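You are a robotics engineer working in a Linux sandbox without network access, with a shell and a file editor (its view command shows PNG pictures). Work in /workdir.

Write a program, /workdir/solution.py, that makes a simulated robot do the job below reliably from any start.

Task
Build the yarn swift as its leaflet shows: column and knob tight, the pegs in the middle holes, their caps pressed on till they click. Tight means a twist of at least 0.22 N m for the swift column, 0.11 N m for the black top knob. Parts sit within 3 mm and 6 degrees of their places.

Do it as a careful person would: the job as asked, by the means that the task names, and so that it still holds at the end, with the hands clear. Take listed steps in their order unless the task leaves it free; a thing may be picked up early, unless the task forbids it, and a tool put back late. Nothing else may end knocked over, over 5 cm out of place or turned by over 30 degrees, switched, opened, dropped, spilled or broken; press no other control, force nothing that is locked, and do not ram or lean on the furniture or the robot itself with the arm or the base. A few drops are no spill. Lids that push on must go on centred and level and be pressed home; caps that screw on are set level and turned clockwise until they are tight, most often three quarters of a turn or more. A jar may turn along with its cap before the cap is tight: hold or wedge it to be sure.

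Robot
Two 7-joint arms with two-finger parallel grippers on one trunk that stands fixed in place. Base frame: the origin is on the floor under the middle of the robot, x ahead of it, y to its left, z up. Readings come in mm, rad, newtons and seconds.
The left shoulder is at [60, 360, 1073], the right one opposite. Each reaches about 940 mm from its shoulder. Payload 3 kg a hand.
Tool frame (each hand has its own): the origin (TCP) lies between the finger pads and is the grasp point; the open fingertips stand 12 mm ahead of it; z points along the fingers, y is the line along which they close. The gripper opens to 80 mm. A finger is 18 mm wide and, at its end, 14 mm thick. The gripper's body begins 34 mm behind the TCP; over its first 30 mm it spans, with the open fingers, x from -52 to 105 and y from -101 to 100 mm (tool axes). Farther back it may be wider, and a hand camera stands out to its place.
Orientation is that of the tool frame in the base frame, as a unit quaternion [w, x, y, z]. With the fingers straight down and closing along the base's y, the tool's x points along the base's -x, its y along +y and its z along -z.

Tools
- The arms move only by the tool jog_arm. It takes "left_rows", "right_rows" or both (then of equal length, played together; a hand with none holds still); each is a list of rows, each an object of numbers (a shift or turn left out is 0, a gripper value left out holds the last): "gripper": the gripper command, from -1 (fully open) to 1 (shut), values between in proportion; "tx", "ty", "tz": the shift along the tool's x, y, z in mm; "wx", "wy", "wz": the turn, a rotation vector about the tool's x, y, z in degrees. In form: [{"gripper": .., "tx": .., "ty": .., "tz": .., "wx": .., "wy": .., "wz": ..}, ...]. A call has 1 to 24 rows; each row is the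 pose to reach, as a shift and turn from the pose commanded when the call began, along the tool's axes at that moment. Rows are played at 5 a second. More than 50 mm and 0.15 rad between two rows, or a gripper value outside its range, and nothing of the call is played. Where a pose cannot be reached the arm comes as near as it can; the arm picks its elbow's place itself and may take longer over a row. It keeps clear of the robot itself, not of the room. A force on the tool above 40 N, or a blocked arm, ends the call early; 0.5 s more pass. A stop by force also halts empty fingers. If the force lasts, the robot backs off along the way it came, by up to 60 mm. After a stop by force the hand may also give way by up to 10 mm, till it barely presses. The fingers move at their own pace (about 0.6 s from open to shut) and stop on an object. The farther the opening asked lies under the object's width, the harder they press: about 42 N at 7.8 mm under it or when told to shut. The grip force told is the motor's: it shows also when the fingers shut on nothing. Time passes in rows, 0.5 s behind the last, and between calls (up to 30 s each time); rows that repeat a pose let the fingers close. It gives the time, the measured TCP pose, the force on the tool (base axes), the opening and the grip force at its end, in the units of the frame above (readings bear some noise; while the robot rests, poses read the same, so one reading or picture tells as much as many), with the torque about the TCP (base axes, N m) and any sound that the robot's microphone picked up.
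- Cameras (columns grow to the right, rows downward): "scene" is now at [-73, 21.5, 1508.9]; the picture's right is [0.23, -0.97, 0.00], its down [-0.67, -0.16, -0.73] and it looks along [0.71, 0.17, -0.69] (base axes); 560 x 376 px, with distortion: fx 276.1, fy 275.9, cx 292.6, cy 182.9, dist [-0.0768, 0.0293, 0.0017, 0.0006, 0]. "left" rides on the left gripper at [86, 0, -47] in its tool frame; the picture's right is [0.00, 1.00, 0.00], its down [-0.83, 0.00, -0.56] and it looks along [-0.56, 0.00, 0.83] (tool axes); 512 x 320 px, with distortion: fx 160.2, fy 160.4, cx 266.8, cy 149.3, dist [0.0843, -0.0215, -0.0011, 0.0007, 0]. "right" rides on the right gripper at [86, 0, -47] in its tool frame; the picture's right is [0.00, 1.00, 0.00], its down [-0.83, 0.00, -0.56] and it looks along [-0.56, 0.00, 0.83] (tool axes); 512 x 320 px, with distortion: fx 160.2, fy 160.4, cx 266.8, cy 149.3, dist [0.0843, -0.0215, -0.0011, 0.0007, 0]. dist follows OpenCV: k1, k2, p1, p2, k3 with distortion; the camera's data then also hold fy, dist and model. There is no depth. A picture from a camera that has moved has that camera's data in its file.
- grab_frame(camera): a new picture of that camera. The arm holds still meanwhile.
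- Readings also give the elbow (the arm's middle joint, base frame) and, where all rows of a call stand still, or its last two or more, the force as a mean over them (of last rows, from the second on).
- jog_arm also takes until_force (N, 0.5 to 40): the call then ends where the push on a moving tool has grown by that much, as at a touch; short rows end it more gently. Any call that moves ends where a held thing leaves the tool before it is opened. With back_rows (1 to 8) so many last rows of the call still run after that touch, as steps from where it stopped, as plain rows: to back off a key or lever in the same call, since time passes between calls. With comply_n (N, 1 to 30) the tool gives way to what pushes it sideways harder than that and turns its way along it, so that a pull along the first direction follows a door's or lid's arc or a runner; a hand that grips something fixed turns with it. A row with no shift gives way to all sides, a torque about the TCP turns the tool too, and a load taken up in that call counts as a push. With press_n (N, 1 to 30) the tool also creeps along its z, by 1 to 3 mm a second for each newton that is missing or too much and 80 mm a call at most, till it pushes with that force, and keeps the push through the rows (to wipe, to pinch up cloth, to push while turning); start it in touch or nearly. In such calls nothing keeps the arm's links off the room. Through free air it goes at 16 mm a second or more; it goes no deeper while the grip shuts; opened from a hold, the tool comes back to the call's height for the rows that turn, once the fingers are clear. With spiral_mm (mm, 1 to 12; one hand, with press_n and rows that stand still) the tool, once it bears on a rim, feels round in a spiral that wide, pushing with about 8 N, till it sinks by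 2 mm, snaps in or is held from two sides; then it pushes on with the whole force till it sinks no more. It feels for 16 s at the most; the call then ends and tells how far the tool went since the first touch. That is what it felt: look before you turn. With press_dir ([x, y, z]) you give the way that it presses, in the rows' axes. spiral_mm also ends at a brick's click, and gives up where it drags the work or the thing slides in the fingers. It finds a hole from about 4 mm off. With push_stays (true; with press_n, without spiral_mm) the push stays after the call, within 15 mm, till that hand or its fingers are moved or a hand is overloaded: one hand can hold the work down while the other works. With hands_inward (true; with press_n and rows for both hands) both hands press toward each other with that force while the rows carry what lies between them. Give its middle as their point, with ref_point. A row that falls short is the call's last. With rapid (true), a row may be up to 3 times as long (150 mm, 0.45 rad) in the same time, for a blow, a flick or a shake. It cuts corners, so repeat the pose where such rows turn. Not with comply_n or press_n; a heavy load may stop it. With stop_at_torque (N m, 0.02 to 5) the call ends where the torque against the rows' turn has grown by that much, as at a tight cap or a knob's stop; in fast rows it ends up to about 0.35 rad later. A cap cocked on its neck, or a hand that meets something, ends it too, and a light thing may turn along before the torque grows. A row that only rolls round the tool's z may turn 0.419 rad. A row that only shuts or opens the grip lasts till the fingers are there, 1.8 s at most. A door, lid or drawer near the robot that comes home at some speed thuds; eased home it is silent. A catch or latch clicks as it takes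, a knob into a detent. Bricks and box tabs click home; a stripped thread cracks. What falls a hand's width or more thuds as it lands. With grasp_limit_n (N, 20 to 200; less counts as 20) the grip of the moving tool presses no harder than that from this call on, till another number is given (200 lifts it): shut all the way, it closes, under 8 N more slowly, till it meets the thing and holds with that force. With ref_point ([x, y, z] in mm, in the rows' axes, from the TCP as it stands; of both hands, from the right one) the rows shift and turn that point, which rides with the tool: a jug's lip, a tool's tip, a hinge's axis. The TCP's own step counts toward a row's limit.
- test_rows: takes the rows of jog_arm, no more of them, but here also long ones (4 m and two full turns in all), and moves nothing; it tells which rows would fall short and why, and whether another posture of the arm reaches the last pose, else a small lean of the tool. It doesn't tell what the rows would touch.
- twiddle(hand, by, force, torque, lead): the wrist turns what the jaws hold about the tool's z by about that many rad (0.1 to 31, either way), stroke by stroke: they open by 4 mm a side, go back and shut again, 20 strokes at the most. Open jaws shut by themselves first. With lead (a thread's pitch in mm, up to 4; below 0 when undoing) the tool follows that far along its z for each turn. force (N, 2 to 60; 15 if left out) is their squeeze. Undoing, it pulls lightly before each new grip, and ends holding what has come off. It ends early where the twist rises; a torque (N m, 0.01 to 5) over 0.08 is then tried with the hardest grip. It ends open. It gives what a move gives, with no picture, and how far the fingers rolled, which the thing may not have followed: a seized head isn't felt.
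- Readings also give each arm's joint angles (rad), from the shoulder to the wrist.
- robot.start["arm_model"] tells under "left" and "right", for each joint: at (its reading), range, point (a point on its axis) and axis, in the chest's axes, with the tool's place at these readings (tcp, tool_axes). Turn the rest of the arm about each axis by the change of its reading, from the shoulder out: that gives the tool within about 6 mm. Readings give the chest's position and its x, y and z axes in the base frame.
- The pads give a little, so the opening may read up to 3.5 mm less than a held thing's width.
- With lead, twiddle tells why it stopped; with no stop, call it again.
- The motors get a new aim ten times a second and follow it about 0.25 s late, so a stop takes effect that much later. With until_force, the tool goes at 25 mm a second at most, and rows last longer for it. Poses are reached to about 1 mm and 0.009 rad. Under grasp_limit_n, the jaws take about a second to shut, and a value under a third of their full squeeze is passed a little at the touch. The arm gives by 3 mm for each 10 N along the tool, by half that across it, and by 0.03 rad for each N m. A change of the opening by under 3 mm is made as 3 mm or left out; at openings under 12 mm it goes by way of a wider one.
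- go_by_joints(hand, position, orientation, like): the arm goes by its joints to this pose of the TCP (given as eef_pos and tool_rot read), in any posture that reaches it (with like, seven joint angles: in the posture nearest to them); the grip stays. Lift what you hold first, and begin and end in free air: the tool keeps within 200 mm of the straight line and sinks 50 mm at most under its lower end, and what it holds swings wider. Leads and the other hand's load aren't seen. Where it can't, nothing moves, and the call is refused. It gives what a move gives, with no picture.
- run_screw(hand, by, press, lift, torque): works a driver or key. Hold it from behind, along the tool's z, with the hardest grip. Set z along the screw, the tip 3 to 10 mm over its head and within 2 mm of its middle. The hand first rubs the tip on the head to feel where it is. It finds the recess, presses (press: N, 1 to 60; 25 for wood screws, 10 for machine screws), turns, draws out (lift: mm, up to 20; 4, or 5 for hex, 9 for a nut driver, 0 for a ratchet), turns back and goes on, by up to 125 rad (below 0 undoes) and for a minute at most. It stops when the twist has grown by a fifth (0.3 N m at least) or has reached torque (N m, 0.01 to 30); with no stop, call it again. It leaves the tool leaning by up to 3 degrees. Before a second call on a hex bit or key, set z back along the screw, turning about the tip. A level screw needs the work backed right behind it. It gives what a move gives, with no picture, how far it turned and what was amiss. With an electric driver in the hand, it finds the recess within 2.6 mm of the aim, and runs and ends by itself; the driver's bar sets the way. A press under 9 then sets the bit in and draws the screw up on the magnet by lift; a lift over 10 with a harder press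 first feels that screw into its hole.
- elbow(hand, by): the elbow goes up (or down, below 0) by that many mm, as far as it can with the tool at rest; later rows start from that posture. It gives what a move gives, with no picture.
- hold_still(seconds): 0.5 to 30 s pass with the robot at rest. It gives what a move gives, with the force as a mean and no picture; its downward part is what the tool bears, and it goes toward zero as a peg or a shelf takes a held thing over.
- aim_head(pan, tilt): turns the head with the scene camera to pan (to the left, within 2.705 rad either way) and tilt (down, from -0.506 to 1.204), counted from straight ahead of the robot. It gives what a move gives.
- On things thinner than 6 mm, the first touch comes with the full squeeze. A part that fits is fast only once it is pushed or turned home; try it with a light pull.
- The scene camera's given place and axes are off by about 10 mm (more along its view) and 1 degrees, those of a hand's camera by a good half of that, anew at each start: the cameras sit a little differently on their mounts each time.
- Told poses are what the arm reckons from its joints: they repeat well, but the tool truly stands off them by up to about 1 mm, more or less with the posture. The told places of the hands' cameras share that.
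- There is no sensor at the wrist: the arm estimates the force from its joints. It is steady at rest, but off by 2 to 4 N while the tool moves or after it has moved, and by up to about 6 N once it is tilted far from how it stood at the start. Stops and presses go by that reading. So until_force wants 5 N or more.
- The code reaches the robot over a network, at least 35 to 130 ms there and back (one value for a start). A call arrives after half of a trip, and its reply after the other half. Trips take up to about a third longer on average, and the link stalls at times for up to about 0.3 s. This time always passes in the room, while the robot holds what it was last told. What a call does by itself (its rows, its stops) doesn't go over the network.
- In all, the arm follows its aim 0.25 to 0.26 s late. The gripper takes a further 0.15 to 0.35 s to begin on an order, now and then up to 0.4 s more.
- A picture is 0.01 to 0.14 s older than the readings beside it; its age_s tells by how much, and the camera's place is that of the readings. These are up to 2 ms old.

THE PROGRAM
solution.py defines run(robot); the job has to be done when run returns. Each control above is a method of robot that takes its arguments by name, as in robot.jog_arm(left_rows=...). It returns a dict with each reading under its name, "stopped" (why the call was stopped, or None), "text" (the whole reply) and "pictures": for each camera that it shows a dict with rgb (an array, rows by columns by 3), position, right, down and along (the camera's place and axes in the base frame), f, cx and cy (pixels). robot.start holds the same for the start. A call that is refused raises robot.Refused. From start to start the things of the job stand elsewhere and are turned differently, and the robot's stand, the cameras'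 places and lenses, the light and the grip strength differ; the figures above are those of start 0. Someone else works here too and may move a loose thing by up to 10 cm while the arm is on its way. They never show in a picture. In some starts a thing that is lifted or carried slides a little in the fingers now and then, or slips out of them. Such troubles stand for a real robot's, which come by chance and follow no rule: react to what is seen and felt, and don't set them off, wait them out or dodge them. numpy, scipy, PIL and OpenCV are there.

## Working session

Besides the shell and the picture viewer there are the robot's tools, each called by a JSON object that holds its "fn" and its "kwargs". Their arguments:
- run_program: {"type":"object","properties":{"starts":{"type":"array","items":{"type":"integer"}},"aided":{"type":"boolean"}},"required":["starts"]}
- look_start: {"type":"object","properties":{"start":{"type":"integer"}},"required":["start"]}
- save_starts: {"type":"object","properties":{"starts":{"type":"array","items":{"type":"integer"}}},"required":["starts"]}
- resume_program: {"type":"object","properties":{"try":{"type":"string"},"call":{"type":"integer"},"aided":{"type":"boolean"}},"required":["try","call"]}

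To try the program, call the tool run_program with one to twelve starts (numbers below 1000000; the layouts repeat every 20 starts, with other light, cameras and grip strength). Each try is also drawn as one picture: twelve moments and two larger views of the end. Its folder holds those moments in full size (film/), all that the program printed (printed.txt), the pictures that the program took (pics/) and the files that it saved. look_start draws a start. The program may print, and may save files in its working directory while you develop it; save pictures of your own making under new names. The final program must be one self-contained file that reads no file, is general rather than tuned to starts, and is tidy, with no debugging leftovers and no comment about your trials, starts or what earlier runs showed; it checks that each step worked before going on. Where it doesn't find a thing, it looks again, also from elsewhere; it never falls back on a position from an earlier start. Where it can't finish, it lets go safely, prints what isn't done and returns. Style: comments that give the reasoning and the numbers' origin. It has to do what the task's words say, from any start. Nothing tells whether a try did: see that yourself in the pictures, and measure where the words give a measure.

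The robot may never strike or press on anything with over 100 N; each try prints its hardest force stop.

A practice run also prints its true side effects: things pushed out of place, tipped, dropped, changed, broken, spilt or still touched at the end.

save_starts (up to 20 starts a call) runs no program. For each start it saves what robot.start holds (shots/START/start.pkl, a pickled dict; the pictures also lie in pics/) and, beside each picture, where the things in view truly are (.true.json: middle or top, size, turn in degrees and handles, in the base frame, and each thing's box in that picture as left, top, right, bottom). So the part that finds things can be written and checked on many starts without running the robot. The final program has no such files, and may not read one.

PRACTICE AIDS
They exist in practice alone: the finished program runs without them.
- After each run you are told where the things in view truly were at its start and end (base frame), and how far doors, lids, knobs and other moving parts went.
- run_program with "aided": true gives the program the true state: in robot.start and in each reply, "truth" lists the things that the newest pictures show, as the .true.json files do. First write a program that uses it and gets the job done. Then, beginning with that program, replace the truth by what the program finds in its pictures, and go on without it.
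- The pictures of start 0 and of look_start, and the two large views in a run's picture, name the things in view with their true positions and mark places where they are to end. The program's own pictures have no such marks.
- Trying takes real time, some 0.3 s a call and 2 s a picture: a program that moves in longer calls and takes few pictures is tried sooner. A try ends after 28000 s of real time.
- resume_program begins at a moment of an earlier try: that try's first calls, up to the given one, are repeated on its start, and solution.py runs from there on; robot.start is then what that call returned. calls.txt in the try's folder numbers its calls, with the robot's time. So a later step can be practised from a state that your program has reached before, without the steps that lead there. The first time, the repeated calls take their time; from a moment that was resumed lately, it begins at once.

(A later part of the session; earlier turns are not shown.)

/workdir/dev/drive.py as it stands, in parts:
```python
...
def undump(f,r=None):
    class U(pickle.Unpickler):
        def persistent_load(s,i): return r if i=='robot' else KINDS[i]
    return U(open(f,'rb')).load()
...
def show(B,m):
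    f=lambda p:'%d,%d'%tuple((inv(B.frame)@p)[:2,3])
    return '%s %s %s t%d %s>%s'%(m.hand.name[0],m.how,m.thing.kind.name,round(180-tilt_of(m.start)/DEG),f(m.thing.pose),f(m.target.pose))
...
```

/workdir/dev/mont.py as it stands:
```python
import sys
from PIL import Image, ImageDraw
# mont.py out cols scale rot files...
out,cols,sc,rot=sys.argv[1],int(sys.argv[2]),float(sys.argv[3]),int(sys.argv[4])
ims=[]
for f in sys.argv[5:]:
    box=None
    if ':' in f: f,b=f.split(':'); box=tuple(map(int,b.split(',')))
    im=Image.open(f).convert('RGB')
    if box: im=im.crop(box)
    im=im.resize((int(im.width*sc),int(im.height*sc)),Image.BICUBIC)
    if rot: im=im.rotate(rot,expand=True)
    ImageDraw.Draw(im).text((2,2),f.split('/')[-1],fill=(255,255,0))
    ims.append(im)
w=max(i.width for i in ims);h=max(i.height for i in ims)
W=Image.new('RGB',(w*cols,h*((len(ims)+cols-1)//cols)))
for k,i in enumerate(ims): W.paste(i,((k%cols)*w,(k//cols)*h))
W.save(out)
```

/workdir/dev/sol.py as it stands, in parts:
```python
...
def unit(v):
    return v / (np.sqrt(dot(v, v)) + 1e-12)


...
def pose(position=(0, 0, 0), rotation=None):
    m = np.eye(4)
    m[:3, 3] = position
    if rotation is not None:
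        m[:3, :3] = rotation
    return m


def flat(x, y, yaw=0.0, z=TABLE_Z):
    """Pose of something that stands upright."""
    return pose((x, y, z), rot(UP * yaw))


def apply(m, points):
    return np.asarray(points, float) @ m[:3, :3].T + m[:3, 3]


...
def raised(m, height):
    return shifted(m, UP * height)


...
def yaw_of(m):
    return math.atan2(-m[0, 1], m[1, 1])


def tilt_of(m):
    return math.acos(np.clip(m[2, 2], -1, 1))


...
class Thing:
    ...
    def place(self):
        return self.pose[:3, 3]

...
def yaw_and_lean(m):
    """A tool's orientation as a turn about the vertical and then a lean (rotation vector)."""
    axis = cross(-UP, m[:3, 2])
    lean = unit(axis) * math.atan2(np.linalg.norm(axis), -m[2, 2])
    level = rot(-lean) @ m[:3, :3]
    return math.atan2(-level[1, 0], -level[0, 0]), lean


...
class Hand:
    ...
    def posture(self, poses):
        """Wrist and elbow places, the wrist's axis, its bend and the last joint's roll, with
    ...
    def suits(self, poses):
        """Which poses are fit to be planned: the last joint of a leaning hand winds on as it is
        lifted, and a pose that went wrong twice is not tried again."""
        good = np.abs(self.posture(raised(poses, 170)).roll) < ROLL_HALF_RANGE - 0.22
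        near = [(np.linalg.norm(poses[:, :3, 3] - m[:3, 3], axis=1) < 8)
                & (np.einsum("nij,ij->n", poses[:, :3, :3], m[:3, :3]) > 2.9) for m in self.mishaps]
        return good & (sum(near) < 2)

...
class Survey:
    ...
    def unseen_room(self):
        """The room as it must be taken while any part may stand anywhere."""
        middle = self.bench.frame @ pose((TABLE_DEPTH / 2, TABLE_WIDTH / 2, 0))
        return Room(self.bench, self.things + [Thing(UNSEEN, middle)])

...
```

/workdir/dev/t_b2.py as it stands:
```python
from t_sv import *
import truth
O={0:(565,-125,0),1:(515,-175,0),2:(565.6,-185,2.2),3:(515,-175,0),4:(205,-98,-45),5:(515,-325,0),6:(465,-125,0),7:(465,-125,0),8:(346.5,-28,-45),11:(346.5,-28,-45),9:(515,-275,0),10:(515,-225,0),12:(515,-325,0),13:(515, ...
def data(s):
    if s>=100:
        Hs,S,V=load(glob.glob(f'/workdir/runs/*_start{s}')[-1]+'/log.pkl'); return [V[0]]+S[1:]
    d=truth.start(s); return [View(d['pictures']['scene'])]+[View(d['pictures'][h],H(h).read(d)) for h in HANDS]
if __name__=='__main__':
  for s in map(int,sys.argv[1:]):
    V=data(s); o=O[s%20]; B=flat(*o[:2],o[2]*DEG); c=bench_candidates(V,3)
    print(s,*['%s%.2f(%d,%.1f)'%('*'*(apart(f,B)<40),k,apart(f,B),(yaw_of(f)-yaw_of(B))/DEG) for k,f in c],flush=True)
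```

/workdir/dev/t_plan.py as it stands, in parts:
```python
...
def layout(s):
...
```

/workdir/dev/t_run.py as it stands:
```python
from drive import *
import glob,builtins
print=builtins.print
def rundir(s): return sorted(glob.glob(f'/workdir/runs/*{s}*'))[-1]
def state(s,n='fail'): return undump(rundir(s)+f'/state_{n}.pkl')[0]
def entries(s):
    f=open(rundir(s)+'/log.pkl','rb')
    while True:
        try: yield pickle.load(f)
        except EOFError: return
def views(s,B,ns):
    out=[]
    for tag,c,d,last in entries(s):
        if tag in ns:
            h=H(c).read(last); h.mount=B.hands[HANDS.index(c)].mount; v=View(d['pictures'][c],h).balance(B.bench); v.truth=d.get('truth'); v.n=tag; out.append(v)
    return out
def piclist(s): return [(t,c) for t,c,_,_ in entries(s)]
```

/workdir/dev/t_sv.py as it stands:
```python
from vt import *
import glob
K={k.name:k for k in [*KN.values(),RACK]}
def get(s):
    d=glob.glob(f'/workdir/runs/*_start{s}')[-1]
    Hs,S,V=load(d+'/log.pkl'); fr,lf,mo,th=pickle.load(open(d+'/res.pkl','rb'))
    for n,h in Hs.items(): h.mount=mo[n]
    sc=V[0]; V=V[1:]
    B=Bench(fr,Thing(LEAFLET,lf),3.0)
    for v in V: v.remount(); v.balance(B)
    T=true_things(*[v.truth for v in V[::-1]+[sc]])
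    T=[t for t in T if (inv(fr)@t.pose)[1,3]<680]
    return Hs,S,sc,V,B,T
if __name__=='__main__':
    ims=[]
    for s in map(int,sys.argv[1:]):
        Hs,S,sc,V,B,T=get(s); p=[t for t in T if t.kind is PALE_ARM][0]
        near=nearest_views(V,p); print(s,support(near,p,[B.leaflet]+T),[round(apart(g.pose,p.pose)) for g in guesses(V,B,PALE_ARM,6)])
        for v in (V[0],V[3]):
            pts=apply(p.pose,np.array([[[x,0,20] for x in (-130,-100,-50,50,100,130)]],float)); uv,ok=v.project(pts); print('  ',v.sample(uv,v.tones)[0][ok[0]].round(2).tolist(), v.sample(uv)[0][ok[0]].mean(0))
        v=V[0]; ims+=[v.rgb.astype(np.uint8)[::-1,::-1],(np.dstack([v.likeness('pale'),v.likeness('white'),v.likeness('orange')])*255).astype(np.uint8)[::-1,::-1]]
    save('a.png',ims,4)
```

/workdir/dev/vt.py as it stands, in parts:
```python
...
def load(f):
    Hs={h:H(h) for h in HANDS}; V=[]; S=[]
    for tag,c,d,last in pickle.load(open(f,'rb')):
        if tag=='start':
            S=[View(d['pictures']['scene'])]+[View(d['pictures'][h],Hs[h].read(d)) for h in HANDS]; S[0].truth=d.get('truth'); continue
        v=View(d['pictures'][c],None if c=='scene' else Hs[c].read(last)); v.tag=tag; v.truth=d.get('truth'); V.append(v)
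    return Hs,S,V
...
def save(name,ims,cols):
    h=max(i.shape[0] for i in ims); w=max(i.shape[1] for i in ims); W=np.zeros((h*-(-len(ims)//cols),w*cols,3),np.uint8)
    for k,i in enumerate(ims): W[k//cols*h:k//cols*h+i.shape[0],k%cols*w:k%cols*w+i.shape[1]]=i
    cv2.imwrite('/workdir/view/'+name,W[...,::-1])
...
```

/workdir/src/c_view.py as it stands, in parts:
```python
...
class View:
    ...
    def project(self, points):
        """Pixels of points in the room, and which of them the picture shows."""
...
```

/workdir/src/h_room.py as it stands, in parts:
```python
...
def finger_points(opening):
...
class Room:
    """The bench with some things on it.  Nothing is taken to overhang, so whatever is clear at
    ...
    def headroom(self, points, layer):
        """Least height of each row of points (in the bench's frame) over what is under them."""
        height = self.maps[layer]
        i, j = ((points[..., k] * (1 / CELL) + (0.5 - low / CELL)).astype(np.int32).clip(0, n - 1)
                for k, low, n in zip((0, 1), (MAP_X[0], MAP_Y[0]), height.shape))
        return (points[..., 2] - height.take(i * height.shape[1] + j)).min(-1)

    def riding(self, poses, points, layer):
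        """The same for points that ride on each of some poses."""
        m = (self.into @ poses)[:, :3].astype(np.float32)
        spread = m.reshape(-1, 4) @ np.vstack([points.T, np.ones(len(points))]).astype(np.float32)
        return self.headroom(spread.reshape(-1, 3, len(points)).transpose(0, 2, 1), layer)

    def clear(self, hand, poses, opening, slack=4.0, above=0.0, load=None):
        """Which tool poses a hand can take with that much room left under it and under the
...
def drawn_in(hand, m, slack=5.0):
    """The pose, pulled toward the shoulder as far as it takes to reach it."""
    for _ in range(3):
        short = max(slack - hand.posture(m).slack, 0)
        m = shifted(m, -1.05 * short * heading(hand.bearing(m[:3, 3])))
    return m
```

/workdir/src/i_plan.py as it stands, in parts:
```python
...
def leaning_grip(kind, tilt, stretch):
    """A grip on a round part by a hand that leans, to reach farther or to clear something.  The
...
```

```bash
cd /workdir; cat > dev/t.py <<'E'
from t_run import *
print([x for x in piclist('036_start174') if 150<x[0]<225] if 0 else [x for x in piclist('036_start174') if x[0]!='start' and 150<x[0]<225])
B=undump(rundir('036_start174')+'/trouble_175.pkl')[0]
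V=views('036_start174',B,[155,156,180,181,182,183,184,185,188,189,190,191,192,193])
ims=[]
for v in V:
    uv=v.project(B.swift.foot.place[None]+[0,0,15])[0][0]
    x,y=uv.astype(int); x=np.clip(x,50,460); y=np.clip(y,40,279)
    ims.append(cv2.resize(v.rgb[y-40:y+40,x-50:x+50].astype(np.uint8),None,fx=5,fy=5,interpolation=cv2.INTER_CUBIC))
    print(v.n,[t for t in v.truth if 'foot' in t['name']])
save('a.png',ims,3)
E
cd dev; OMP_NUM_THREADS=1 python t.py | cut -c1-700
```

```text
[(153, 'left'), (155, 'left'), (181, 'left'), (183, 'left'), (185, 'left'), (189, 'right'), (191, 'right'), (193, 'right'), (208, 'right'), (210, 'right'), (212, 'right'), (215, 'left'), (217, 'left'), (219, 'left')]
155 [{'name': 'studded swift foot', 'centre': [695.0, 126.0, 762.0], 'size': [240.0, 36.0, 34.0], 'yaw': 60.0, 'tilt': 0, 'foot_top_z': [745.0, 779.0]}, {'name': 'cross foot', 'centre': [695.0, 125.0, 788.0], 'size': [240.0, 36.0, 22.0], 'yaw': 150.0, 'tilt': 0, 'foot_top_z': [777.0, 800.0]}]
181 [{'name': 'studded swift foot', 'centre': [695.0, 126.0, 762.0], 'size': [240.0, 36.0, 34.0], 'yaw': 60.0, 'tilt': 0, 'foot_top_z': [745.0, 779.0]}, {'name': 'cross foot', 'centre': [696.0, 126.0, 763.0], 'size': [240.0, 36.0, 22.0], 'yaw': 150.0, 'tilt': 9, 'foot_top_z': [749.0, 777.0]}]
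183 [{'name': 'studded swift foot', 'centre': [695.0, 126.0, 762.0], 'size': [240.0, 36.0, 34.0], 'yaw': 60.0, 'tilt': 0, 'foot_top_z': [745.0, 779.0]}, {'name': 'cross foot', 'centre': [696.0, 126.0, 763.0], 'size': [240.0, 36.0, 22.0], 'yaw': 150.0, 'tilt': 9, 'foot_top_z': [749.0, 777.0]}]
185 [{'name': 'studded swift foot', 'centre': [695.0, 126.0, 762.0], 'size': [240.0, 36.0, 34.0], 'yaw': 60.0, 'tilt': 0, 'foot_top_z': [745.0, 779.0]}, {'name': 'cross foot', 'centre': [696.0, 126.0, 763.0], 'size': [240.0, 36.0, 22.0], 'yaw': 150.0, 'tilt': 9, 'foot_top_z': [749.0, 777.0]}]
189 [{'name': 'studded swift foot', 'centre': [695.0, 126.0, 762.0], 'size': [240.0, 36.0, 34.0], 'yaw': 60.0, 'tilt': 0, 'foot_top_z': [745.0, 779.0]}, {'name': 'cross foot', 'centre': [696.0, 126.0, 763.0], 'size': [240.0, 36.0, 22.0], 'yaw': 150.0, 'tilt': 9, 'foot_top_z': [749.0, 777.0]}]
191 [{'name': 'studded swift foot', 'centre': [695.0, 126.0, 762.0], 'size': [240.0, 36.0, 34.0], 'yaw': 60.0, 'tilt': 0, 'foot_top_z': [745.0, 779.0]}, {'name': 'cross foot', 'centre': [696.0, 126.0, 763.0], 'size': [240.0, 36.0, 22.0], 'yaw': 150.0, 'tilt': 9, 'foot_top_z': [749.0, 777.0]}]
193 [{'name': 'studded swift foot', 'centre': [695.0, 126.0, 762.0], 'size': [240.0, 36.0, 34.0], 'yaw': 60.0, 'tilt': 0, 'foot_top_z': [745.0, 779.0]}, {'name': 'cross foot', 'centre': [696.0, 126.0, 763.0], 'size': [240.0, 36.0, 22.0], 'yaw': 150.0, 'tilt': 9, 'foot_top_z': [749.0, 777.0]}]
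```

View /workdir/view/a.png

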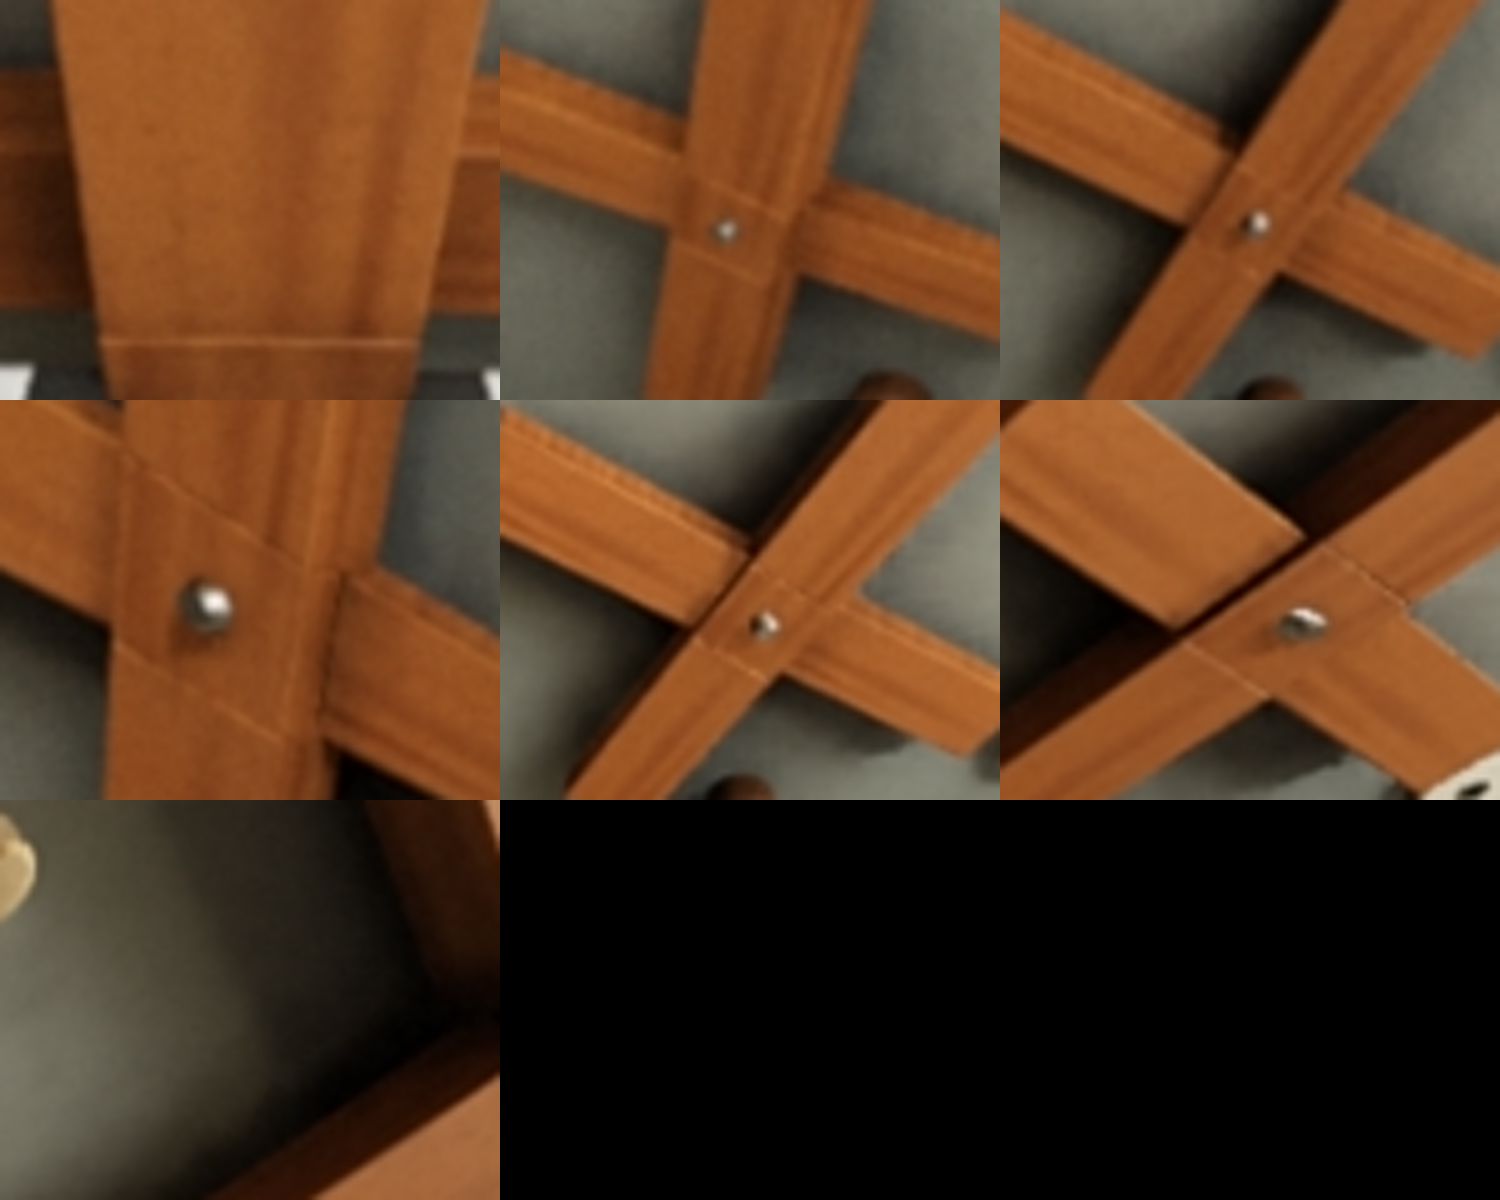

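```bash
cd /workdir; grep -vE "refit|load|glide|swift " runs/036_start171/out.txt | cut -c1-200 | head -40; cat > dev/t.py <<'E'
from t_run import *
for n in (53,69,217,233):
    B=undump(rundir('036_start171')+'/trouble_%d.pkl'%n)[0]
    m=B.move; h=m.hand; F=inv(B.bench.frame)
    print(n,show(B.bench,m),'aim',(F@h.aim)[:3,3],yaw_of(F@h.aim)/DEG,'start',(F@m.start)[:3,3],np.array(yaw_and_lean(F@m.start)[0])/DEG,yaw_and_lean(F@m.start)[1]/DEG,len(h.mishaps))
    p=h.posture(m.start); print('  slack',p.slack,'roll',p.roll,'bend',p.bend)
    room=B.unseen_room()
    for up in (0,60,110,130,150,180,220,260):
        g=drawn_in(h,raised(m.start,up)); p=h.posture(g)
        print('   ',up,(F@g)[:3,3],room.clear(h,g[None],80,2.0,18.0),B.room().clear(h,g[None],80,2.0,18.0),B.room(m.thing).clear(h,g[None],m.opening,2.0,0.0),'roll %.2f bend %.2f slack %.0f'%(p.roll,p.bend,p.slack))
E
cd dev; OMP_NUM_THREADS=1 python t.py | cut -c1-300
```

```text
prepared cpu 80 17 things; site [120.0 360.0 135.0]
#41 t=74 r drag cross foot t0 187,186>230,229
#53 t=127 r carry column t37 442,91>310,149
#53 TROUBLE Trouble('no clear way for the right hand') @ ['make', 'carry', 'take', 'grasp', 'go', 'route']
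Trouble: no clear way for the right hand.
   #68 stock; missing [] | tilted: []
#68 t=156 r carry column t37 442,91>290,149
#69 TROUBLE Trouble('no clear way for the right hand') @ ['make', 'carry', 'take', 'grasp', 'go', 'route']
Trouble: no clear way for the right hand.
   #86 stock; missing [] | tilted: []
#86 t=196 l drag pale arm t0 184,522>170,510
#96 t=222 l carry green cap t0 180,310>290,149
#112 t=248 l mount studded foot t0 66,358>120,360
#129 t=274 r carry brass washer t0 277,313>310,90
#146 t=311 l carry white ring t0 251,370>130,450
#164 t=346 l drag cross foot t0 230,229>270,310
#175 t=369 l drag cross foot t0 269,309>250,330
#187 t=391 l mount cross foot t0 250,331>120,360
   aim error (tool xy) [-1.2 0.0] tilts 0 0 seat tilt 0.0
   feel_in True searches 0
#207 t=420 finish cross foot
#214 t=429 r carry column t37 442,91>290,230
#217 TROUBLE Trouble('no clear way for the right hand') @ ['make', 'carry', 'take', 'grasp', 'go', 'route']
Trouble: no clear way for the right hand.
   #232 stock; missing [] | tilted: []
#232 t=465 r carry column t37 442,91>290,230
#233 TROUBLE Trouble('no clear way for the right hand') @ ['make', 'carry', 'take', 'grasp', 'go', 'route']
Trouble: no clear way for the right hand.
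   #249 stock; missing [] | tilted: []
#249 t=501 r carry column t37 442,91>290,230
#250 TROUBLE Trouble('no clear way for the right hand') @ ['make', 'carry', 'take', 'grasp', 'go', 'route']
Trouble: no clear way for the right hand.
   #266 stock; missing [] | tilted: []
#266 t=542 r carry column t37 443,92>290,230
#267 TROUBLE Trouble('no clear way for the right hand') @ ['make', 'carry', 'take', 'grasp', 'go', 'route']
Trouble: no clear way for the right hand.
   #282 stock; missing [] | tilted: []
#282 t=576 r carry column t37 442,91>290,230
#283 TROUBLE Trouble('no clear way for the right hand') @ ['make', 'carry', 'take', 'grasp', 'go', 'route']
Trouble: no clear way for the right hand.
53 r carry column t37 442,91>310,149 aim [296.72 245.07  94.7 ] 12.72949036173027 start [435.61  85.1   58.  ] 42.33734228606588 [ 24.92 -27.35   0.  ] 2
  slack 219.98856617679337 roll 0.6218315171008983 bend -0.3395905823561413
    0 [435.61  85.1   58.  ] [False] [False] [False] roll 0.62 bend -0.34 slack 220
    60 [435.61  85.1  118.  ] [False] [False] [False] roll 0.47 bend -0.26 slack 231
    110 [435.61  85.1  168.  ] [False] [False] [False] roll 0.17 bend -0.20 slack 227
    130 [435.61  85.1  188.  ] [False] [False] [False] roll -0.08 bend -0.20 slack 218
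    150 [435.61  85.1  208.  ] [False] [False] [False] roll 1.90 bend 0.23 slack 203
    180 [435.61  85.1  238.  ] [False] [False] [False] roll 1.67 bend 0.11 slack 251
    220 [435.61  85.1  278.  ] [False] [False] [False] roll 1.38 bend 0.15 slack 246
    260 [435.61  85.1  318.  ] [False] [False] [False] roll 1.25 bend 0.23 slack 239
69 r carry column t37 442,91>290,149 aim [ 320.96 -303.32  294.97] 44.883692641980026 start [434.47  85.2   58.  ] 39.87734674388416 [ 23.72 -28.39   0.  ] 4
  slack 216.09521148818607 roll 0.5745639455967679 bend -0.34361078259072153
    0 [434.47  85.2   58.  ] [False] [False] [False] roll 0.57 bend -0.34 slack 216
    60 [434.47  85.2  118.  ] [False] [False] [False] roll 0.39 bend -0.27 slack 225
    110 [434.47  85.2  168.  ] [False] [False] [False] roll 0.02 bend -0.24 slack 216
    130 [434.47  85.2  188.  ] [False] [False] [False] roll 2.13 bend 0.25 slack 205
    150 [434.47  85.2  208.  ] [False] [False] [False] roll 1.30 bend 0.10 slack 214
    180 [434.47  85.2  238.  ] [False] [False] [False] roll 1.75 bend 0.13 slack 249
    220 [434.47  85.2  278.  ] [False] [False] [False] roll 1.49 bend 0.18 slack 245
    260 [434.47  85.2  318.  ] [False] [False] [False] roll 1.36 bend 0.25 slack 238
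217 r carry column t37 442,91>290,230 aim [ 320.98 -303.56  294.79] 44.81484521645444 start [434.75  85.28  58.  ] 40.606880045877205 [ 24.08 -28.09   0.  ] 2
  slack 217.28309763014562 roll 0.5885993693349194 bend -0.34219702692879467
    0 [434.75  85.28  58.  ] [False] [False] [False] roll 0.59 bend -0.34 slack 217
    60 [434.75  85.28 118.  ] [False] [False] [False] roll 0.41 bend -0.27 slack 226
    110 [434.75  85.28 168.  ] [False] [False] [False] roll 0.06 bend -0.23 slack 219
    130 [434.75  85.28 188.  ] [False] [False] [False] roll 2.13 bend 0.23 slack 209
    150 [434.75  85.28 208.  ] [False] [False] [False] roll 1.24 bend 0.10 slack 213
    180 [434.75  85.28 238.  ] [False] [False] [False] roll 1.73 bend 0.12 slack 250
    220 [434.75  85.28 278.  ] [False] [False] [False] roll 1.46 bend 0.17 slack 245
    260 [434.75  85.28 318.  ] [False] [False] [False] roll 1.33 bend 0.24 slack 239
233 r carry column t37 442,91>290,230 aim [ 321.09 -303.28  294.79] 44.91797739910506 start [434.47  85.42  58.  ] 40.26345728101891 [ 23.91 -28.23   0.  ] 4
  slack 216.64289331364085 roll 0.5814986786443552 bend -0.3427721876060568
    0 [434.47  85.42  58.  ] [False] [False] [False] roll 0.58 bend -0.34 slack 217
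    60 [434.47  85.42 118.  ] [False] [False] [False] roll 0.40 bend -0.27 slack 225
    110 [434.47  85.42 168.  ] [False] [False] [False] roll 0.04 bend -0.23 slack 218
    130 [434.47  85.42 188.  ] [False] [False] [False] roll 2.13 bend 0.24 slack 207
    150 [434.47  85.42 208.  ] [False] [False] [False] roll 1.27 bend 0.10 slack 213
    180 [434.47  85.42 238.  ] [False] [False] [False] roll 1.74 bend 0.13 slack 250
    220 [434.47  85.42 278.  ] [False] [False] [False] roll 1.47 bend 0.17 slack 245
    260 [434.47  85.42 318.  ] [False] [False] [False] roll 1.34 bend 0.25 slack 238
```

```bash
cd /workdir; grep -vE "refit|load|swift " runs/036_start162/out.txt | cut -c1-200 | sed -n '/mount column/,$p' | head -60
```

```text
#236 t=417 l mount column t0 229,229>194,380
   aim error (tool xy) [-1.1 -0.1] tilts 2 0 seat tilt 0.0
     glide z 90.5 lag 0.1 F[-0.6 0.8 0.0] op 9.4 
     glide z 88.3 lag 0.4 F[-0.1 0.0 -0.7] op 9.4 
     glide z 85.5 lag 0.1 F[0.6 -1.6 -0.1] op 9.4 
   feel_in True searches 0
     glide z 85.5 lag -0.4 F[0.3 -0.8 -1.5] op 9.4 
     glide z 85.4 lag 2.0 F[-1.5 -0.4 3.5] op 9.4 
#259 t=449 finish column
     glide z 84.3 lag 2.9 F[-1.8 0.7 4.4] op 9.4 
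     glide z 83.1 lag 2.5 F[0.4 1.0 2.8] op 9.4 
     glide z 82.4 lag 2.6 F[-1.5 -0.8 4.4] op 9.4 
     glide z 81.0 lag 2.4 F[-0.1 0.4 3.4] op 9.4 
     glide z 67.7 lag 3.6 F[-1.1 1.1 8.3] op 44.4 
     glide z 67.7 lag 6.1 F[-1.7 1.3 11.2] op 44.4 
     glide z 67.7 lag 8.6 F[-4.6 1.9 16.8] op 44.4 
     glide z 67.5 lag 10.9 F[-3.5 2.3 20.1] op 44.4 
     glide z 67.5 lag 13.4 F[-6.4 3.0 25.0] op 44.4 
     glide z 67.5 lag 14.4 F[-6.4 3.0 25.4] op 44.4 
     glide z 67.5 lag 15.4 F[-7.6 3.3 26.9] op 44.4 
     pressed True [-7.6 3.3 26.9] z 67.5 
#311 TROUBLE Refused('the rows must be a list of 1 to 24 entries') @ ['finish', 'screw_home', '<genexpr>', 'tighten_column', 'roll', 'send', 'f', 'call', '_answer']
^^^^^^^^^^^^^^^^^^^^^^
  File "/workdir/dev/sol.py", line 1046, in roll
    self.send([{"wz": angle / DEG * k / count, "tz": advance * k / count}
    ~~~~~~~~~^^^^^^^^^^^^^^^^^^^^^^^^^^^^^^^^^^^^^^^^^^^^^^^^^^^^^^^^^^^^
               for k in range(1, count + 1)])
               ^^^^^^^^^^^^^^^^^^^^^^^^^^^^^^
  File "/workdir/dev/drive.py", line 40, in g
    out=f(s,*a,**k)
  File "/workdir/dev/sol.py", line 984, in send
    self.read(self.robot.jog_arm(**{self.name + "_rows": rows}, **options))
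              ~~~~~~~~~~~~~~~~~~^^^^^^^^^^^^^^^^^^^^^^^^^^^^^^^^^^^^^^^^^^
  File "/workdir/dev/rec.py", line 8, in f
    d=getattr(s._r,n)(**k); s.n+=1
           ~~~~~~~~~~~~^^
Refused: the rows must be a list of 1 to 24 entries

Trouble: the rows must be a list of 1 to 24 entries.
   #327 stock; missing [] | tilted: []
#327 t=551 finish column
     !#330 stopped in row 14: the force on the tool passed its limit at 40 N (the reading [] z 105 op 43.8
#330 TROUBLE Trouble('the left hand was stopped: stopped in row 14: the force on the tool passed its limit at 40 N (the readings are from after the sto @ ['finish', 'screw_home', '<genexpr>', 'tighten
Trouble: the left hand was stopped: stopped in row 14: the force on the tool passed its limit at 40 N ; .
   #345 stock; missing [] | tilted: []
#345 t=586 finish column
     glide z 67.6 lag 1.2 F[-0.1 1.1 1.8] op 43.8 
     glide z 67.7 lag 3.9 F[-1.9 2.2 7.8] op 43.8 
     glide z 67.7 lag 6.4 F[-2.0 2.3 10.9] op 43.8 
     glide z 67.4 lag 8.5 F[-4.0 3.7 15.3] op 43.8 
     glide z 67.4 lag 11.0 F[-4.4 4.2 18.6] op 43.8 
     glide z 67.4 lag 13.5 F[-7.4 5.1 23.4] op 43.8 
     glide z 67.6 lag 15.2 F[-7.5 3.7 24.7] op 43.8 
     glide z 67.6 lag 16.4 F[-8.7 3.9 27.4] op 43.8 
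     pressed True [-8.7 3.9 27.4] z 67.6 
#360 TROUBLE Refused('the rows must be a list of 1 to 24 entries') @ ['finish', 'screw_home', '<genexpr>', 'tighten_column', 'roll', 'send', 'f', 'call', '_answer']
```

```bash
cd /workdir; cat dev/rec.py; grep -n "#330\|#3[6-9][0-9]\|#4" runs/036_start162/out.txt | cut -c1-330; cat > dev/t.py <<'E'
from t_run import *
for n in (311,330):
    B=undump(rundir('036_start162')+'/trouble_%d.pkl'%n)[0]
    h=B.busy; F=inv(B.bench.frame)
    print(n,h.name,'aim',(F@h.aim)[:3,3],yaw_and_lean(F@h.aim)[0]/DEG,'pose',(F@h.pose)[:3,3],yaw_and_lean(F@h.pose),h.force,h.stopped, h.elbow,h.posture(h.pose))
    print([(t.kind.name,(F@t.pose)[:3,3].round()) for t in B.things])
E
cd dev; OMP_NUM_THREADS=1 python t.py | cut -c1-1300
```

```text
# recording wrapper around the robot (dev only)
import pickle,time,builtins,cv2
class Rec:
    def __init__(s,robot):
        s._r=robot; s.start=robot.start; s.last=robot.start; s.Refused=robot.Refused; s.n=0; s.truth=[]; s.all={}; s.f=open('log.pkl','wb')
    def __getattr__(s,n):
        def f(**k):
            d=getattr(s._r,n)(**k); s.n+=1
            if n=='grab_frame':
                pickle.dump((s.n,k['camera'],dict(d),{a:b for a,b in s.last.items() if a!='pictures'}),s.f); s.f.flush(); s.truth=d.get('truth') or []
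                for i,t in enumerate(s.truth): s.all[t['name']]=t
            else: s.last=d
            return d
        return f
140:     !#330 stopped in row 14: the force on the tool passed its limit at 40 N (the reading [] z 105 op 43.8
141:#330 TROUBLE Trouble('the left hand was stopped: stopped in row 14: the force on the tool passed its limit at 40 N (the readings are from after the sto @ ['finish', 'screw_home', '<genexpr>', 'tighten_column', 'wind_back', 'come_over', 'go', 'move']
155:#360 TROUBLE Refused('the rows must be a list of 1 to 24 entries') @ ['finish', 'screw_home', '<genexpr>', 'tighten_column', 'roll', 'send', 'f', 'call', '_answer']
177:   #377 stock; missing [] | tilted: []
178:#377 t=637 finish column
188:#391 TROUBLE Refused('the rows must be a list of 1 to 24 entries') @ ['finish', 'screw_home', '<genexpr>', 'tighten_column', 'roll', 'send', 'f', 'call', '_answer']
210:   #408 stock; missing [] | tilted: []
211:#408 t=686 finish column
212:     !#410 stopped in row 14: the force on the tool passed its limit at 40 N (the reading [] z 108 op 43.8
213:#410 TROUBLE Trouble('the left hand was stopped: stopped in row 14: the force on the tool passed its limit at 40 N (the readings are from after the sto @ ['finish', 'screw_home', '<genexpr>', 'tighten_column', 'wind_back', 'come_over', 'go', 'move']
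215:   #427 stock; missing [] | tilted: []
216:#427 t=722 finish column
228:#443 TROUBLE Refused('the rows must be a list of 1 to 24 entries') @ ['finish', 'screw_home', '<genexpr>', 'tighten_column', 'roll', 'send', 'f', 'call', '_answer']
250:   #460 stock; missing [] | tilted: []
251:#460 t=773 finish column
261:#474 TROUBLE Refused('the rows must be a list of 1 to 24 entries') @ ['finish', 'screw_home', '<genexpr>', 'tighten_column', 'roll', 'send', 'f', 'call', '_answer']
284:END #478 t=807 cpu 500 mem 281
311 left aim [194.81 379.77  52.07] 88.03871327944104 pose [196.3  379.54  67.3 ] (1.5345852179587172, array([-0.01, -0.  ,  0.  ])) [-9.7  2.3 29.7] None [ 330.8  256.  1223.9] Posture(wrist=array([ 663.35,  224.29, 1019.04]), elbow=array([ 339.72,  297.08, 1229.42]), wrist_axis=array([ 0.21,  0.98, -0.01]), slack=np.float64(98.62923939960808), bend=array(0.79), roll=np.float64(2.5684342525484283))
[('peg rack', array([129., 124.,   0.])), ('peg', array([191., 117.,   6.])), ('peg', array([149., 122.,   6.])), ('peg', array([108., 126.,   6.])), ('peg', array([ 66., 131.,   6.])), ('green cap', array([221.,  68.,   0.])), ('white ring', array([102., 510.,   0.])), ('green cap', array([40., 45.,  0.])), ('pale arm', array([290., 591.,   0.])), ('dark arm', array([ 30., 410.,   0.])), ('brass washer', array([ 90., 590.,   0.])), ('black knob', array([110.,  50.,   0.])), ('green cap', array([ 50., 191.,   0.])), ('green cap', array([190., 210.,   0.])), ('studded foot', array([195., 380.,  -0.])), ('cross foot', array([195., 380.,  -0.])), ('column', array([195., 380.,  22.]))]
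330 left aim [179.79 391.7  104.7 ] 84.68462838650875 pose [179.79 391.7  104.7 ] (1.478025591172431, array([ 0.  ,  0.01, -0.  ])) [1.6 1.3 0.4] stopped in row 14 (left hand): the force on the tool passed its limit at 40 N (the readings are from after the stop); the commanded pose is now the measured one [ 325.1  324.1 1260.9] Posture(wrist=array([ 648.73,  233.34, 1057.61]), elbow=array([ 320.61,  303.93, 1261.69]), wrist_axis=array([0.21, 0.98, 0.  ]), slack=np.float64(117.00104472662235), bend=array(0.82), roll=np.float64(2.510303399892493))
[('peg rack', array([128., 123.,   0.])), ('peg', array([191., 117.,   5.])), ('peg', array([149., 121.,   6.])), ('peg', array([107., 125.,   5.])), ('peg', array([ 66., 130.,   6.])), ('green cap', array([220.,  67.,   0.])), ('white ring', array([101., 510.,   0.])), ('green cap', array([40., 45.,  0.])), ('pale arm', array([289., 591.,   0.])), ('dark arm', array([ 30., 410.,   0.])), ('brass washer', array([ 91., 589.,   0.])), ('black knob', array([110.,  50.,   0.])), ('green cap', array([ 50., 190.,   0.])), ('green cap', array([190., 209.,   0.])), ('studded foot', array([197., 379.,   0.])), ('cross foot', array([197., 379.,   0.])), ('column', array([197., 379.,  22.]))]
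```

View /workdir/runs/036_start162/film.png

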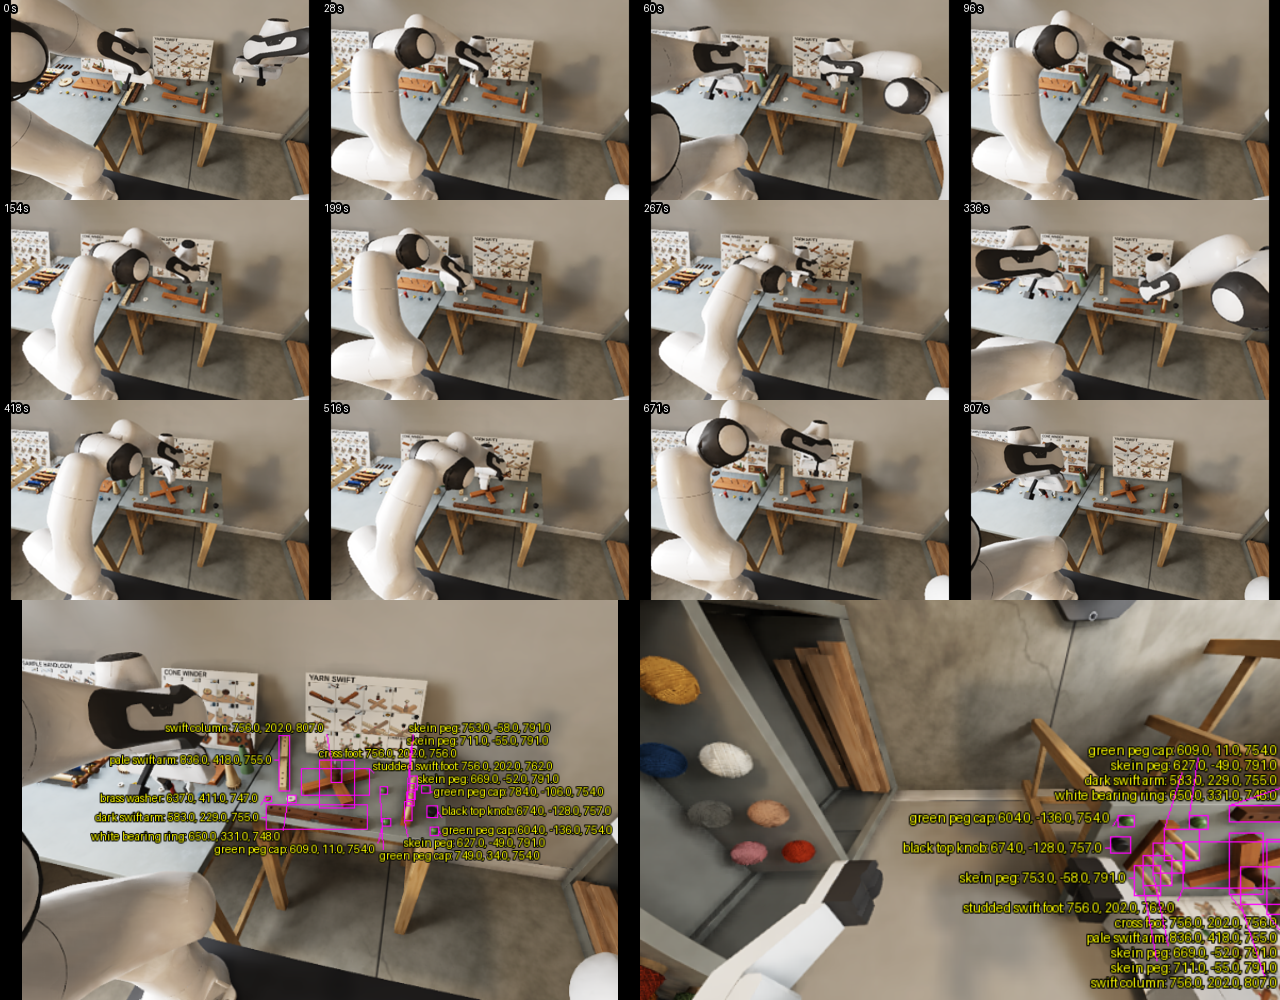

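```bash
cd /workdir; cat dev/t_plan.py; cat dev/pl.sh; cat > dev/t.py <<'E'
from t_run import *
B=undump(rundir('036_start171')+'/trouble_217.pkl')[0]
m=B.move; h=m.hand; F=inv(B.bench.frame)
print('leaflet',(F@B.bench.leaflet.pose)[:3,3],tilt_of(B.bench.leaflet.pose)/DEG,'bench',B.bench.frame[:3,3],yaw_of(B.bench.frame)/DEG,'shoulder',apply(F,h.shoulder))
def why(room,g,op):
    poses=g[None]; arm=h.posture(poses); back = unit(arm.elbow - arm.wrist)
    balls = [arm.wrist + a * arm.wrist_axis + b * back for a, b in ((-10, 0), (30, 0), (75, 0), (60, 80), (60, 160), (0, 260))]
    balls += [poses[:, :3, 3] - z * poses[:, :3, 2] for z in (160, 210, 260)]
    return [int(room.headroom(apply(room.into,b)[None],2)[0]) for b in balls], int(room.riding(poses,finger_points(op),0)[0]), int(room.riding(poses,BODY_POINTS,1)[0])
for up in (0,30,60,77,110,150,180,220,260):
    g=raised(m.start,up)
    print(up,why(Room(B.bench,[]),g,m.opening),why(Room(B.bench.tight,[]),g,m.opening))
col=m.thing
for bench in (B.bench,B.bench.tight):
  room=Room(bench,[])
  for hand in B.hands:
    for tilt in (0,10,18,25,31,37,43,47,51,60,70,80,-8,-13,-18,-23,-30,-37,-50):
      for st in (0,1):
        P=col.pose@np.array([flat(0,0,y*DEG,0) for y in range(0,360,3)])@leaning_grip(COLUMN,tilt*DEG,st)
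        g=room.clear(hand,P,18,0.0)
        if g.any(): print(bench.margin,hand.name,tilt,st,[int(round(yaw_and_lean(F@p)[0]/DEG)) for p in P[g]],hand.suits(P[g]).sum(), hand.posture(P[g]).bend.round(2))
E
cd dev; OMP_NUM_THREADS=1 python t.py | cut -c1-300
```

```text
from t_sv import *
from t_b2 import O
import os
class R0:
    def __init__(s,d): s.start=d
def layout(s):
    f=f'lay{s%20}.pkl'
    if not os.path.exists(f):
        d=glob.glob(f'/workdir/runs/*_start{120+s%20}')[-1]; L=pickle.load(open(d+'/log.pkl','rb')); o=O[s%20]; fr=flat(*o[:2],o[2]*DEG)
        T=[t for t in true_things(*[x[2].get('truth') for x in L[::-1]]) if (inv(fr)@t.pose)[1,3]<680]
        pickle.dump((fr,[(t.kind.name,t.pose) for t in T],{k:v for k,v in L[0][2].items() if k!='pictures'}),open(f,'wb'))
    fr,T,st=pickle.load(open(f,'rb')); T=[Thing(K[n],p) for n,p in T]
    P=np.array([t.place for t in T if t.kind is PEG])
    return Bench(fr,leaflet_on(fr,13*DEG),2.0),[Hand(R0(st),h) for h in HANDS],[rack_of(T)],T
def show(B,m):
    f=lambda p:'%d,%d'%tuple((inv(B.frame)@p)[:2,3])
    if m.how=='mount': return m.hand.name[0].upper()
    return '[%s %s %s t%d %s>%s]'%(m.hand.name[0],m.how,m.thing.kind.name[:5],round(180-tilt_of(m.start)/DEG),f(m.thing.pose),f(m.target.pose))
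CL={'orange':(230,120,30),'pale':(240,220,150),'brown':(120,60,40),'white':(255,255,255),'black':(0,0,0),'brass':(200,170,0),'green':(0,170,0),None:(220,220,220)}
def picture(B,things,site=None,moves=(),k=.55):
    im=np.full((int(560*k),int(720*k),3),110,np.uint8); P=lambda p:tuple(((np.array([695,510])-apply(inv(B.frame),p)[[1,0]])*k).astype(int).tolist())
    cv2.rectangle(im,P(apply(B.frame,(0,0,0))),P(apply(B.frame,(500,670,0))),(150,150,150),-1)
    def dr(t,th):
        l,w,_=t.kind.size
        if t.kind.is_bar or t.kind is LEAFLET:
            c=np.array([P(apply(t.pose,(a*l/2,b*w/2,0))) for a,b in((1,1),(1,-1),(-1,-1),(-1,1))]); cv2.fillConvexPoly(im,c,CL[t.kind.colour]) if th<0 else cv2.polylines(im,[c],True,CL[t.kind.colour],1)
        else: cv2.circle(im,P(t.place),int(w/2*k),CL[t.kind.colour],th)
    for t in [B.leaflet]+things: dr(t,-1)
    if site is not None:
        for t in seats_at(site):
            if t.kind.is_bar: dr(t,1)
    for m in moves:
        if m.how!='mount': dr(m.target,1); cv2.line(im,P(m.thing.place),P(m.target.place),(255,0,0) if m.hand.name=='left' else (0,0,255),1)
    return im
if __name__=='__main__':
  for s in map(int,sys.argv[1:]):
    B,hands,fixed,T=layout(s); t0=time.time(); site=choose_site(B,hands,fixed,T); t1=time.time()-t0; moves=[]
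    if site is None: print(s,len(T),'NO SITE %.0fs'%t1,flush=True)
    else:
        moves=Plan(B,hands,fixed,T,seats_at(site)).rehearse(20); r=inv(B.frame)@site
        print(s,'%.0fs'%t1,'site %d,%d,%d'%(*r[:2,3],round(yaw_of(r)/DEG)),''.join(show(B,m) for m in moves),flush=True)
    im=picture(B,fixed+T,site,moves); cv2.putText(im,str(s),(5,20),0,.6,(255,255,0),2); cv2.imwrite(f'/workdir/view/p{s:02d}.png',im[...,::-1])
export OMP_NUM_THREADS=1; (timeout 540 python3 t_plan.py 0 2 4 6 8 10 12 14 16 18 > /tmp/a.txt 2>&1 &  timeout 540 python3 t_plan.py 1 3 5 7 9 11 13 15 17 19 > /tmp/b.txt 2>&1; wait); cat /tmp/a.txt /tmp/b.txt | sort -n | sed 's/ carry / /g; s/ t0 / /g'; python3 mont.py /workdir/view/a.png 5 1 0 ../view/p[01]?.png
leaflet [372.4  350.14  -0.04] 12.674592231243357 bench [346.34 -28.6  745.  ] -44.84922255536238 shoulder [  30.71 -436.89  328.  ]
0 ([117, 121, 127, 193, 262, 340, 132, 172, 212], 43, -1902) ([117, 121, 127, 193, 262, 340, 132, 172, 212], 43, 12)
30 ([147, 153, 160, 224, 290, 364, 162, 202, 242], 73, -1872) ([147, 153, 160, 224, 290, 364, 162, 202, 242], 73, 42)
60 ([178, 186, 196, 256, 320, 386, 192, 232, 272], 103, -1842) ([178, 186, 196, 256, 320, 386, 192, 232, 272], 103, 72)
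77 ([195, 206, 218, 276, 337, 398, 209, 249, 289], 120, -1825) ([195, 206, 218, 276, 337, 398, 209, 249, 289], 120, 89)
110 ([232, 248, 266, 317, 373, 420, 242, 282, 322], 153, -1792) ([232, 248, 266, 317, 373, 420, 242, 282, 322], 153, 122)
150 ([308, 297, 285, 337, 385, 461, 282, 322, 362], 193, -1752) ([308, 297, 285, 337, 385, 461, 282, 322, 362], 193, 162)
180 ([307, 288, 266, 325, 376, 469, 312, 352, 392], 223, -1722) ([307, 288, 266, 325, 376, 469, 312, 352, 392], 223, 192)
220 ([347, 332, 315, 366, 412, 491, 352, 392, 432], 263, -1682) ([347, 332, 315, 366, 412, 491, 352, 392, 432], 263, 232)
260 ([385, 373, 359, 403, 442, 510, 392, 432, 472], 303, -1642) ([385, 373, 359, 403, 442, 510, 392, 432, 472], 303, 272)
0.0 right -37 1 [41] 1 [-0.34]
```

```bash
cd /workdir; cat > dev/t.py <<'E'
from t_plan import *
for s in range(20):
    B,hands,fixed,T=layout(s); F=inv(B.frame)
    print(s,B.frame[:2,3].round(),round(yaw_of(B.frame)/DEG),[(t.kind.name[:5],*(F@t.pose)[:2,3].round().astype(int).tolist()) for t in T if (F@t.pose)[0,3]>345])
st=pickle.load(open('lay11.pkl','rb'))[2]
print([j['range'] for j in st['arm_model']['right']['joints']] if 'joints' in st['arm_model']['right'] else st['arm_model']['right'])
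E
cd dev; OMP_NUM_THREADS=1 python t.py | cut -c1-900
```

```text
0 [ 565. -125.] 0 []
1 [ 515. -175.] 0 [('green', 384, 89)]
2 [ 566. -185.] 2 [('black', 346, 71)]
3 [ 515. -175.] 0 [('colum', 396, 68)]
4 [205. -98.] -45 [('green', 361, 54)]
5 [ 515. -325.] 0 [('black', 380, 111)]
6 [ 465. -125.] 0 [('green', 353, 29)]
7 [ 465. -125.] 0 [('black', 420, 96)]
8 [346. -28.] -45 [('colum', 427, 97)]
9 [ 515. -275.] 0 [('green', 414, 70)]
10 [ 515. -225.] 0 [('black', 364, 50)]
11 [346. -28.] -45 [('colum', 442, 93), ('black', 371, 82)]
12 [ 515. -325.] 0 []
13 [ 515. -275.] 0 [('green', 380, 50)]
14 [ 515. -175.] 0 []
15 [ 515. -275.] 0 []
16 [ 515. -275.] 0 [('green', 388, 77)]
17 [ 515. -175.] 0 [('black', 393, 66)]
18 [ 515. -225.] 0 [('colum', 414, 92)]
19 [ 415. -125.] 0 [('colum', 440, 76), ('black', 373, 57)]
{'at': [0.18117, -0.08029, 0.08936, 2.35009, 0.00977, 0.87249, 0.26197], 'range': [[-2.86234, 2.86234], [-1.72788, 1.72788], [-2.86234, 2.86234], [0.10472, 3.03687], [-2.86234, 2.86234], [-0.57596, 3.12414], [-3.64774, 2.07694]], 'point': [[60.0, -360.0, 0.0], [60.0, -360.0, 0.0], [35.1, -364.6, 315.0], [114.3, -342.6, 321.6], [449.0, -251.2, 137.5], [449.0, -251.2, 137.5], [533.9, -228.3, 30.5]], 'axis': [[0.0, 0.0, 1.0], [-0.1801, 0.9836, 0.0], [-0.0789, -0.0144, 0.9968], [-0.2669, 0.9637, -0.0072], [0.7388, 0.1998, -0.6437], [-0.2608, 0.9654, 0.0004], [-0.001, 0.0001, -1.0]], 'slides': [False, False, False, False, False, False, False], 'tcp': [533.8, -228.3, -69.5], 'tool_axes': [[-1.0, -0.0018, 0.001], [-0.0018, 1.0, 0.0001], [-0.001, 0.0001, -1.0]]}
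```

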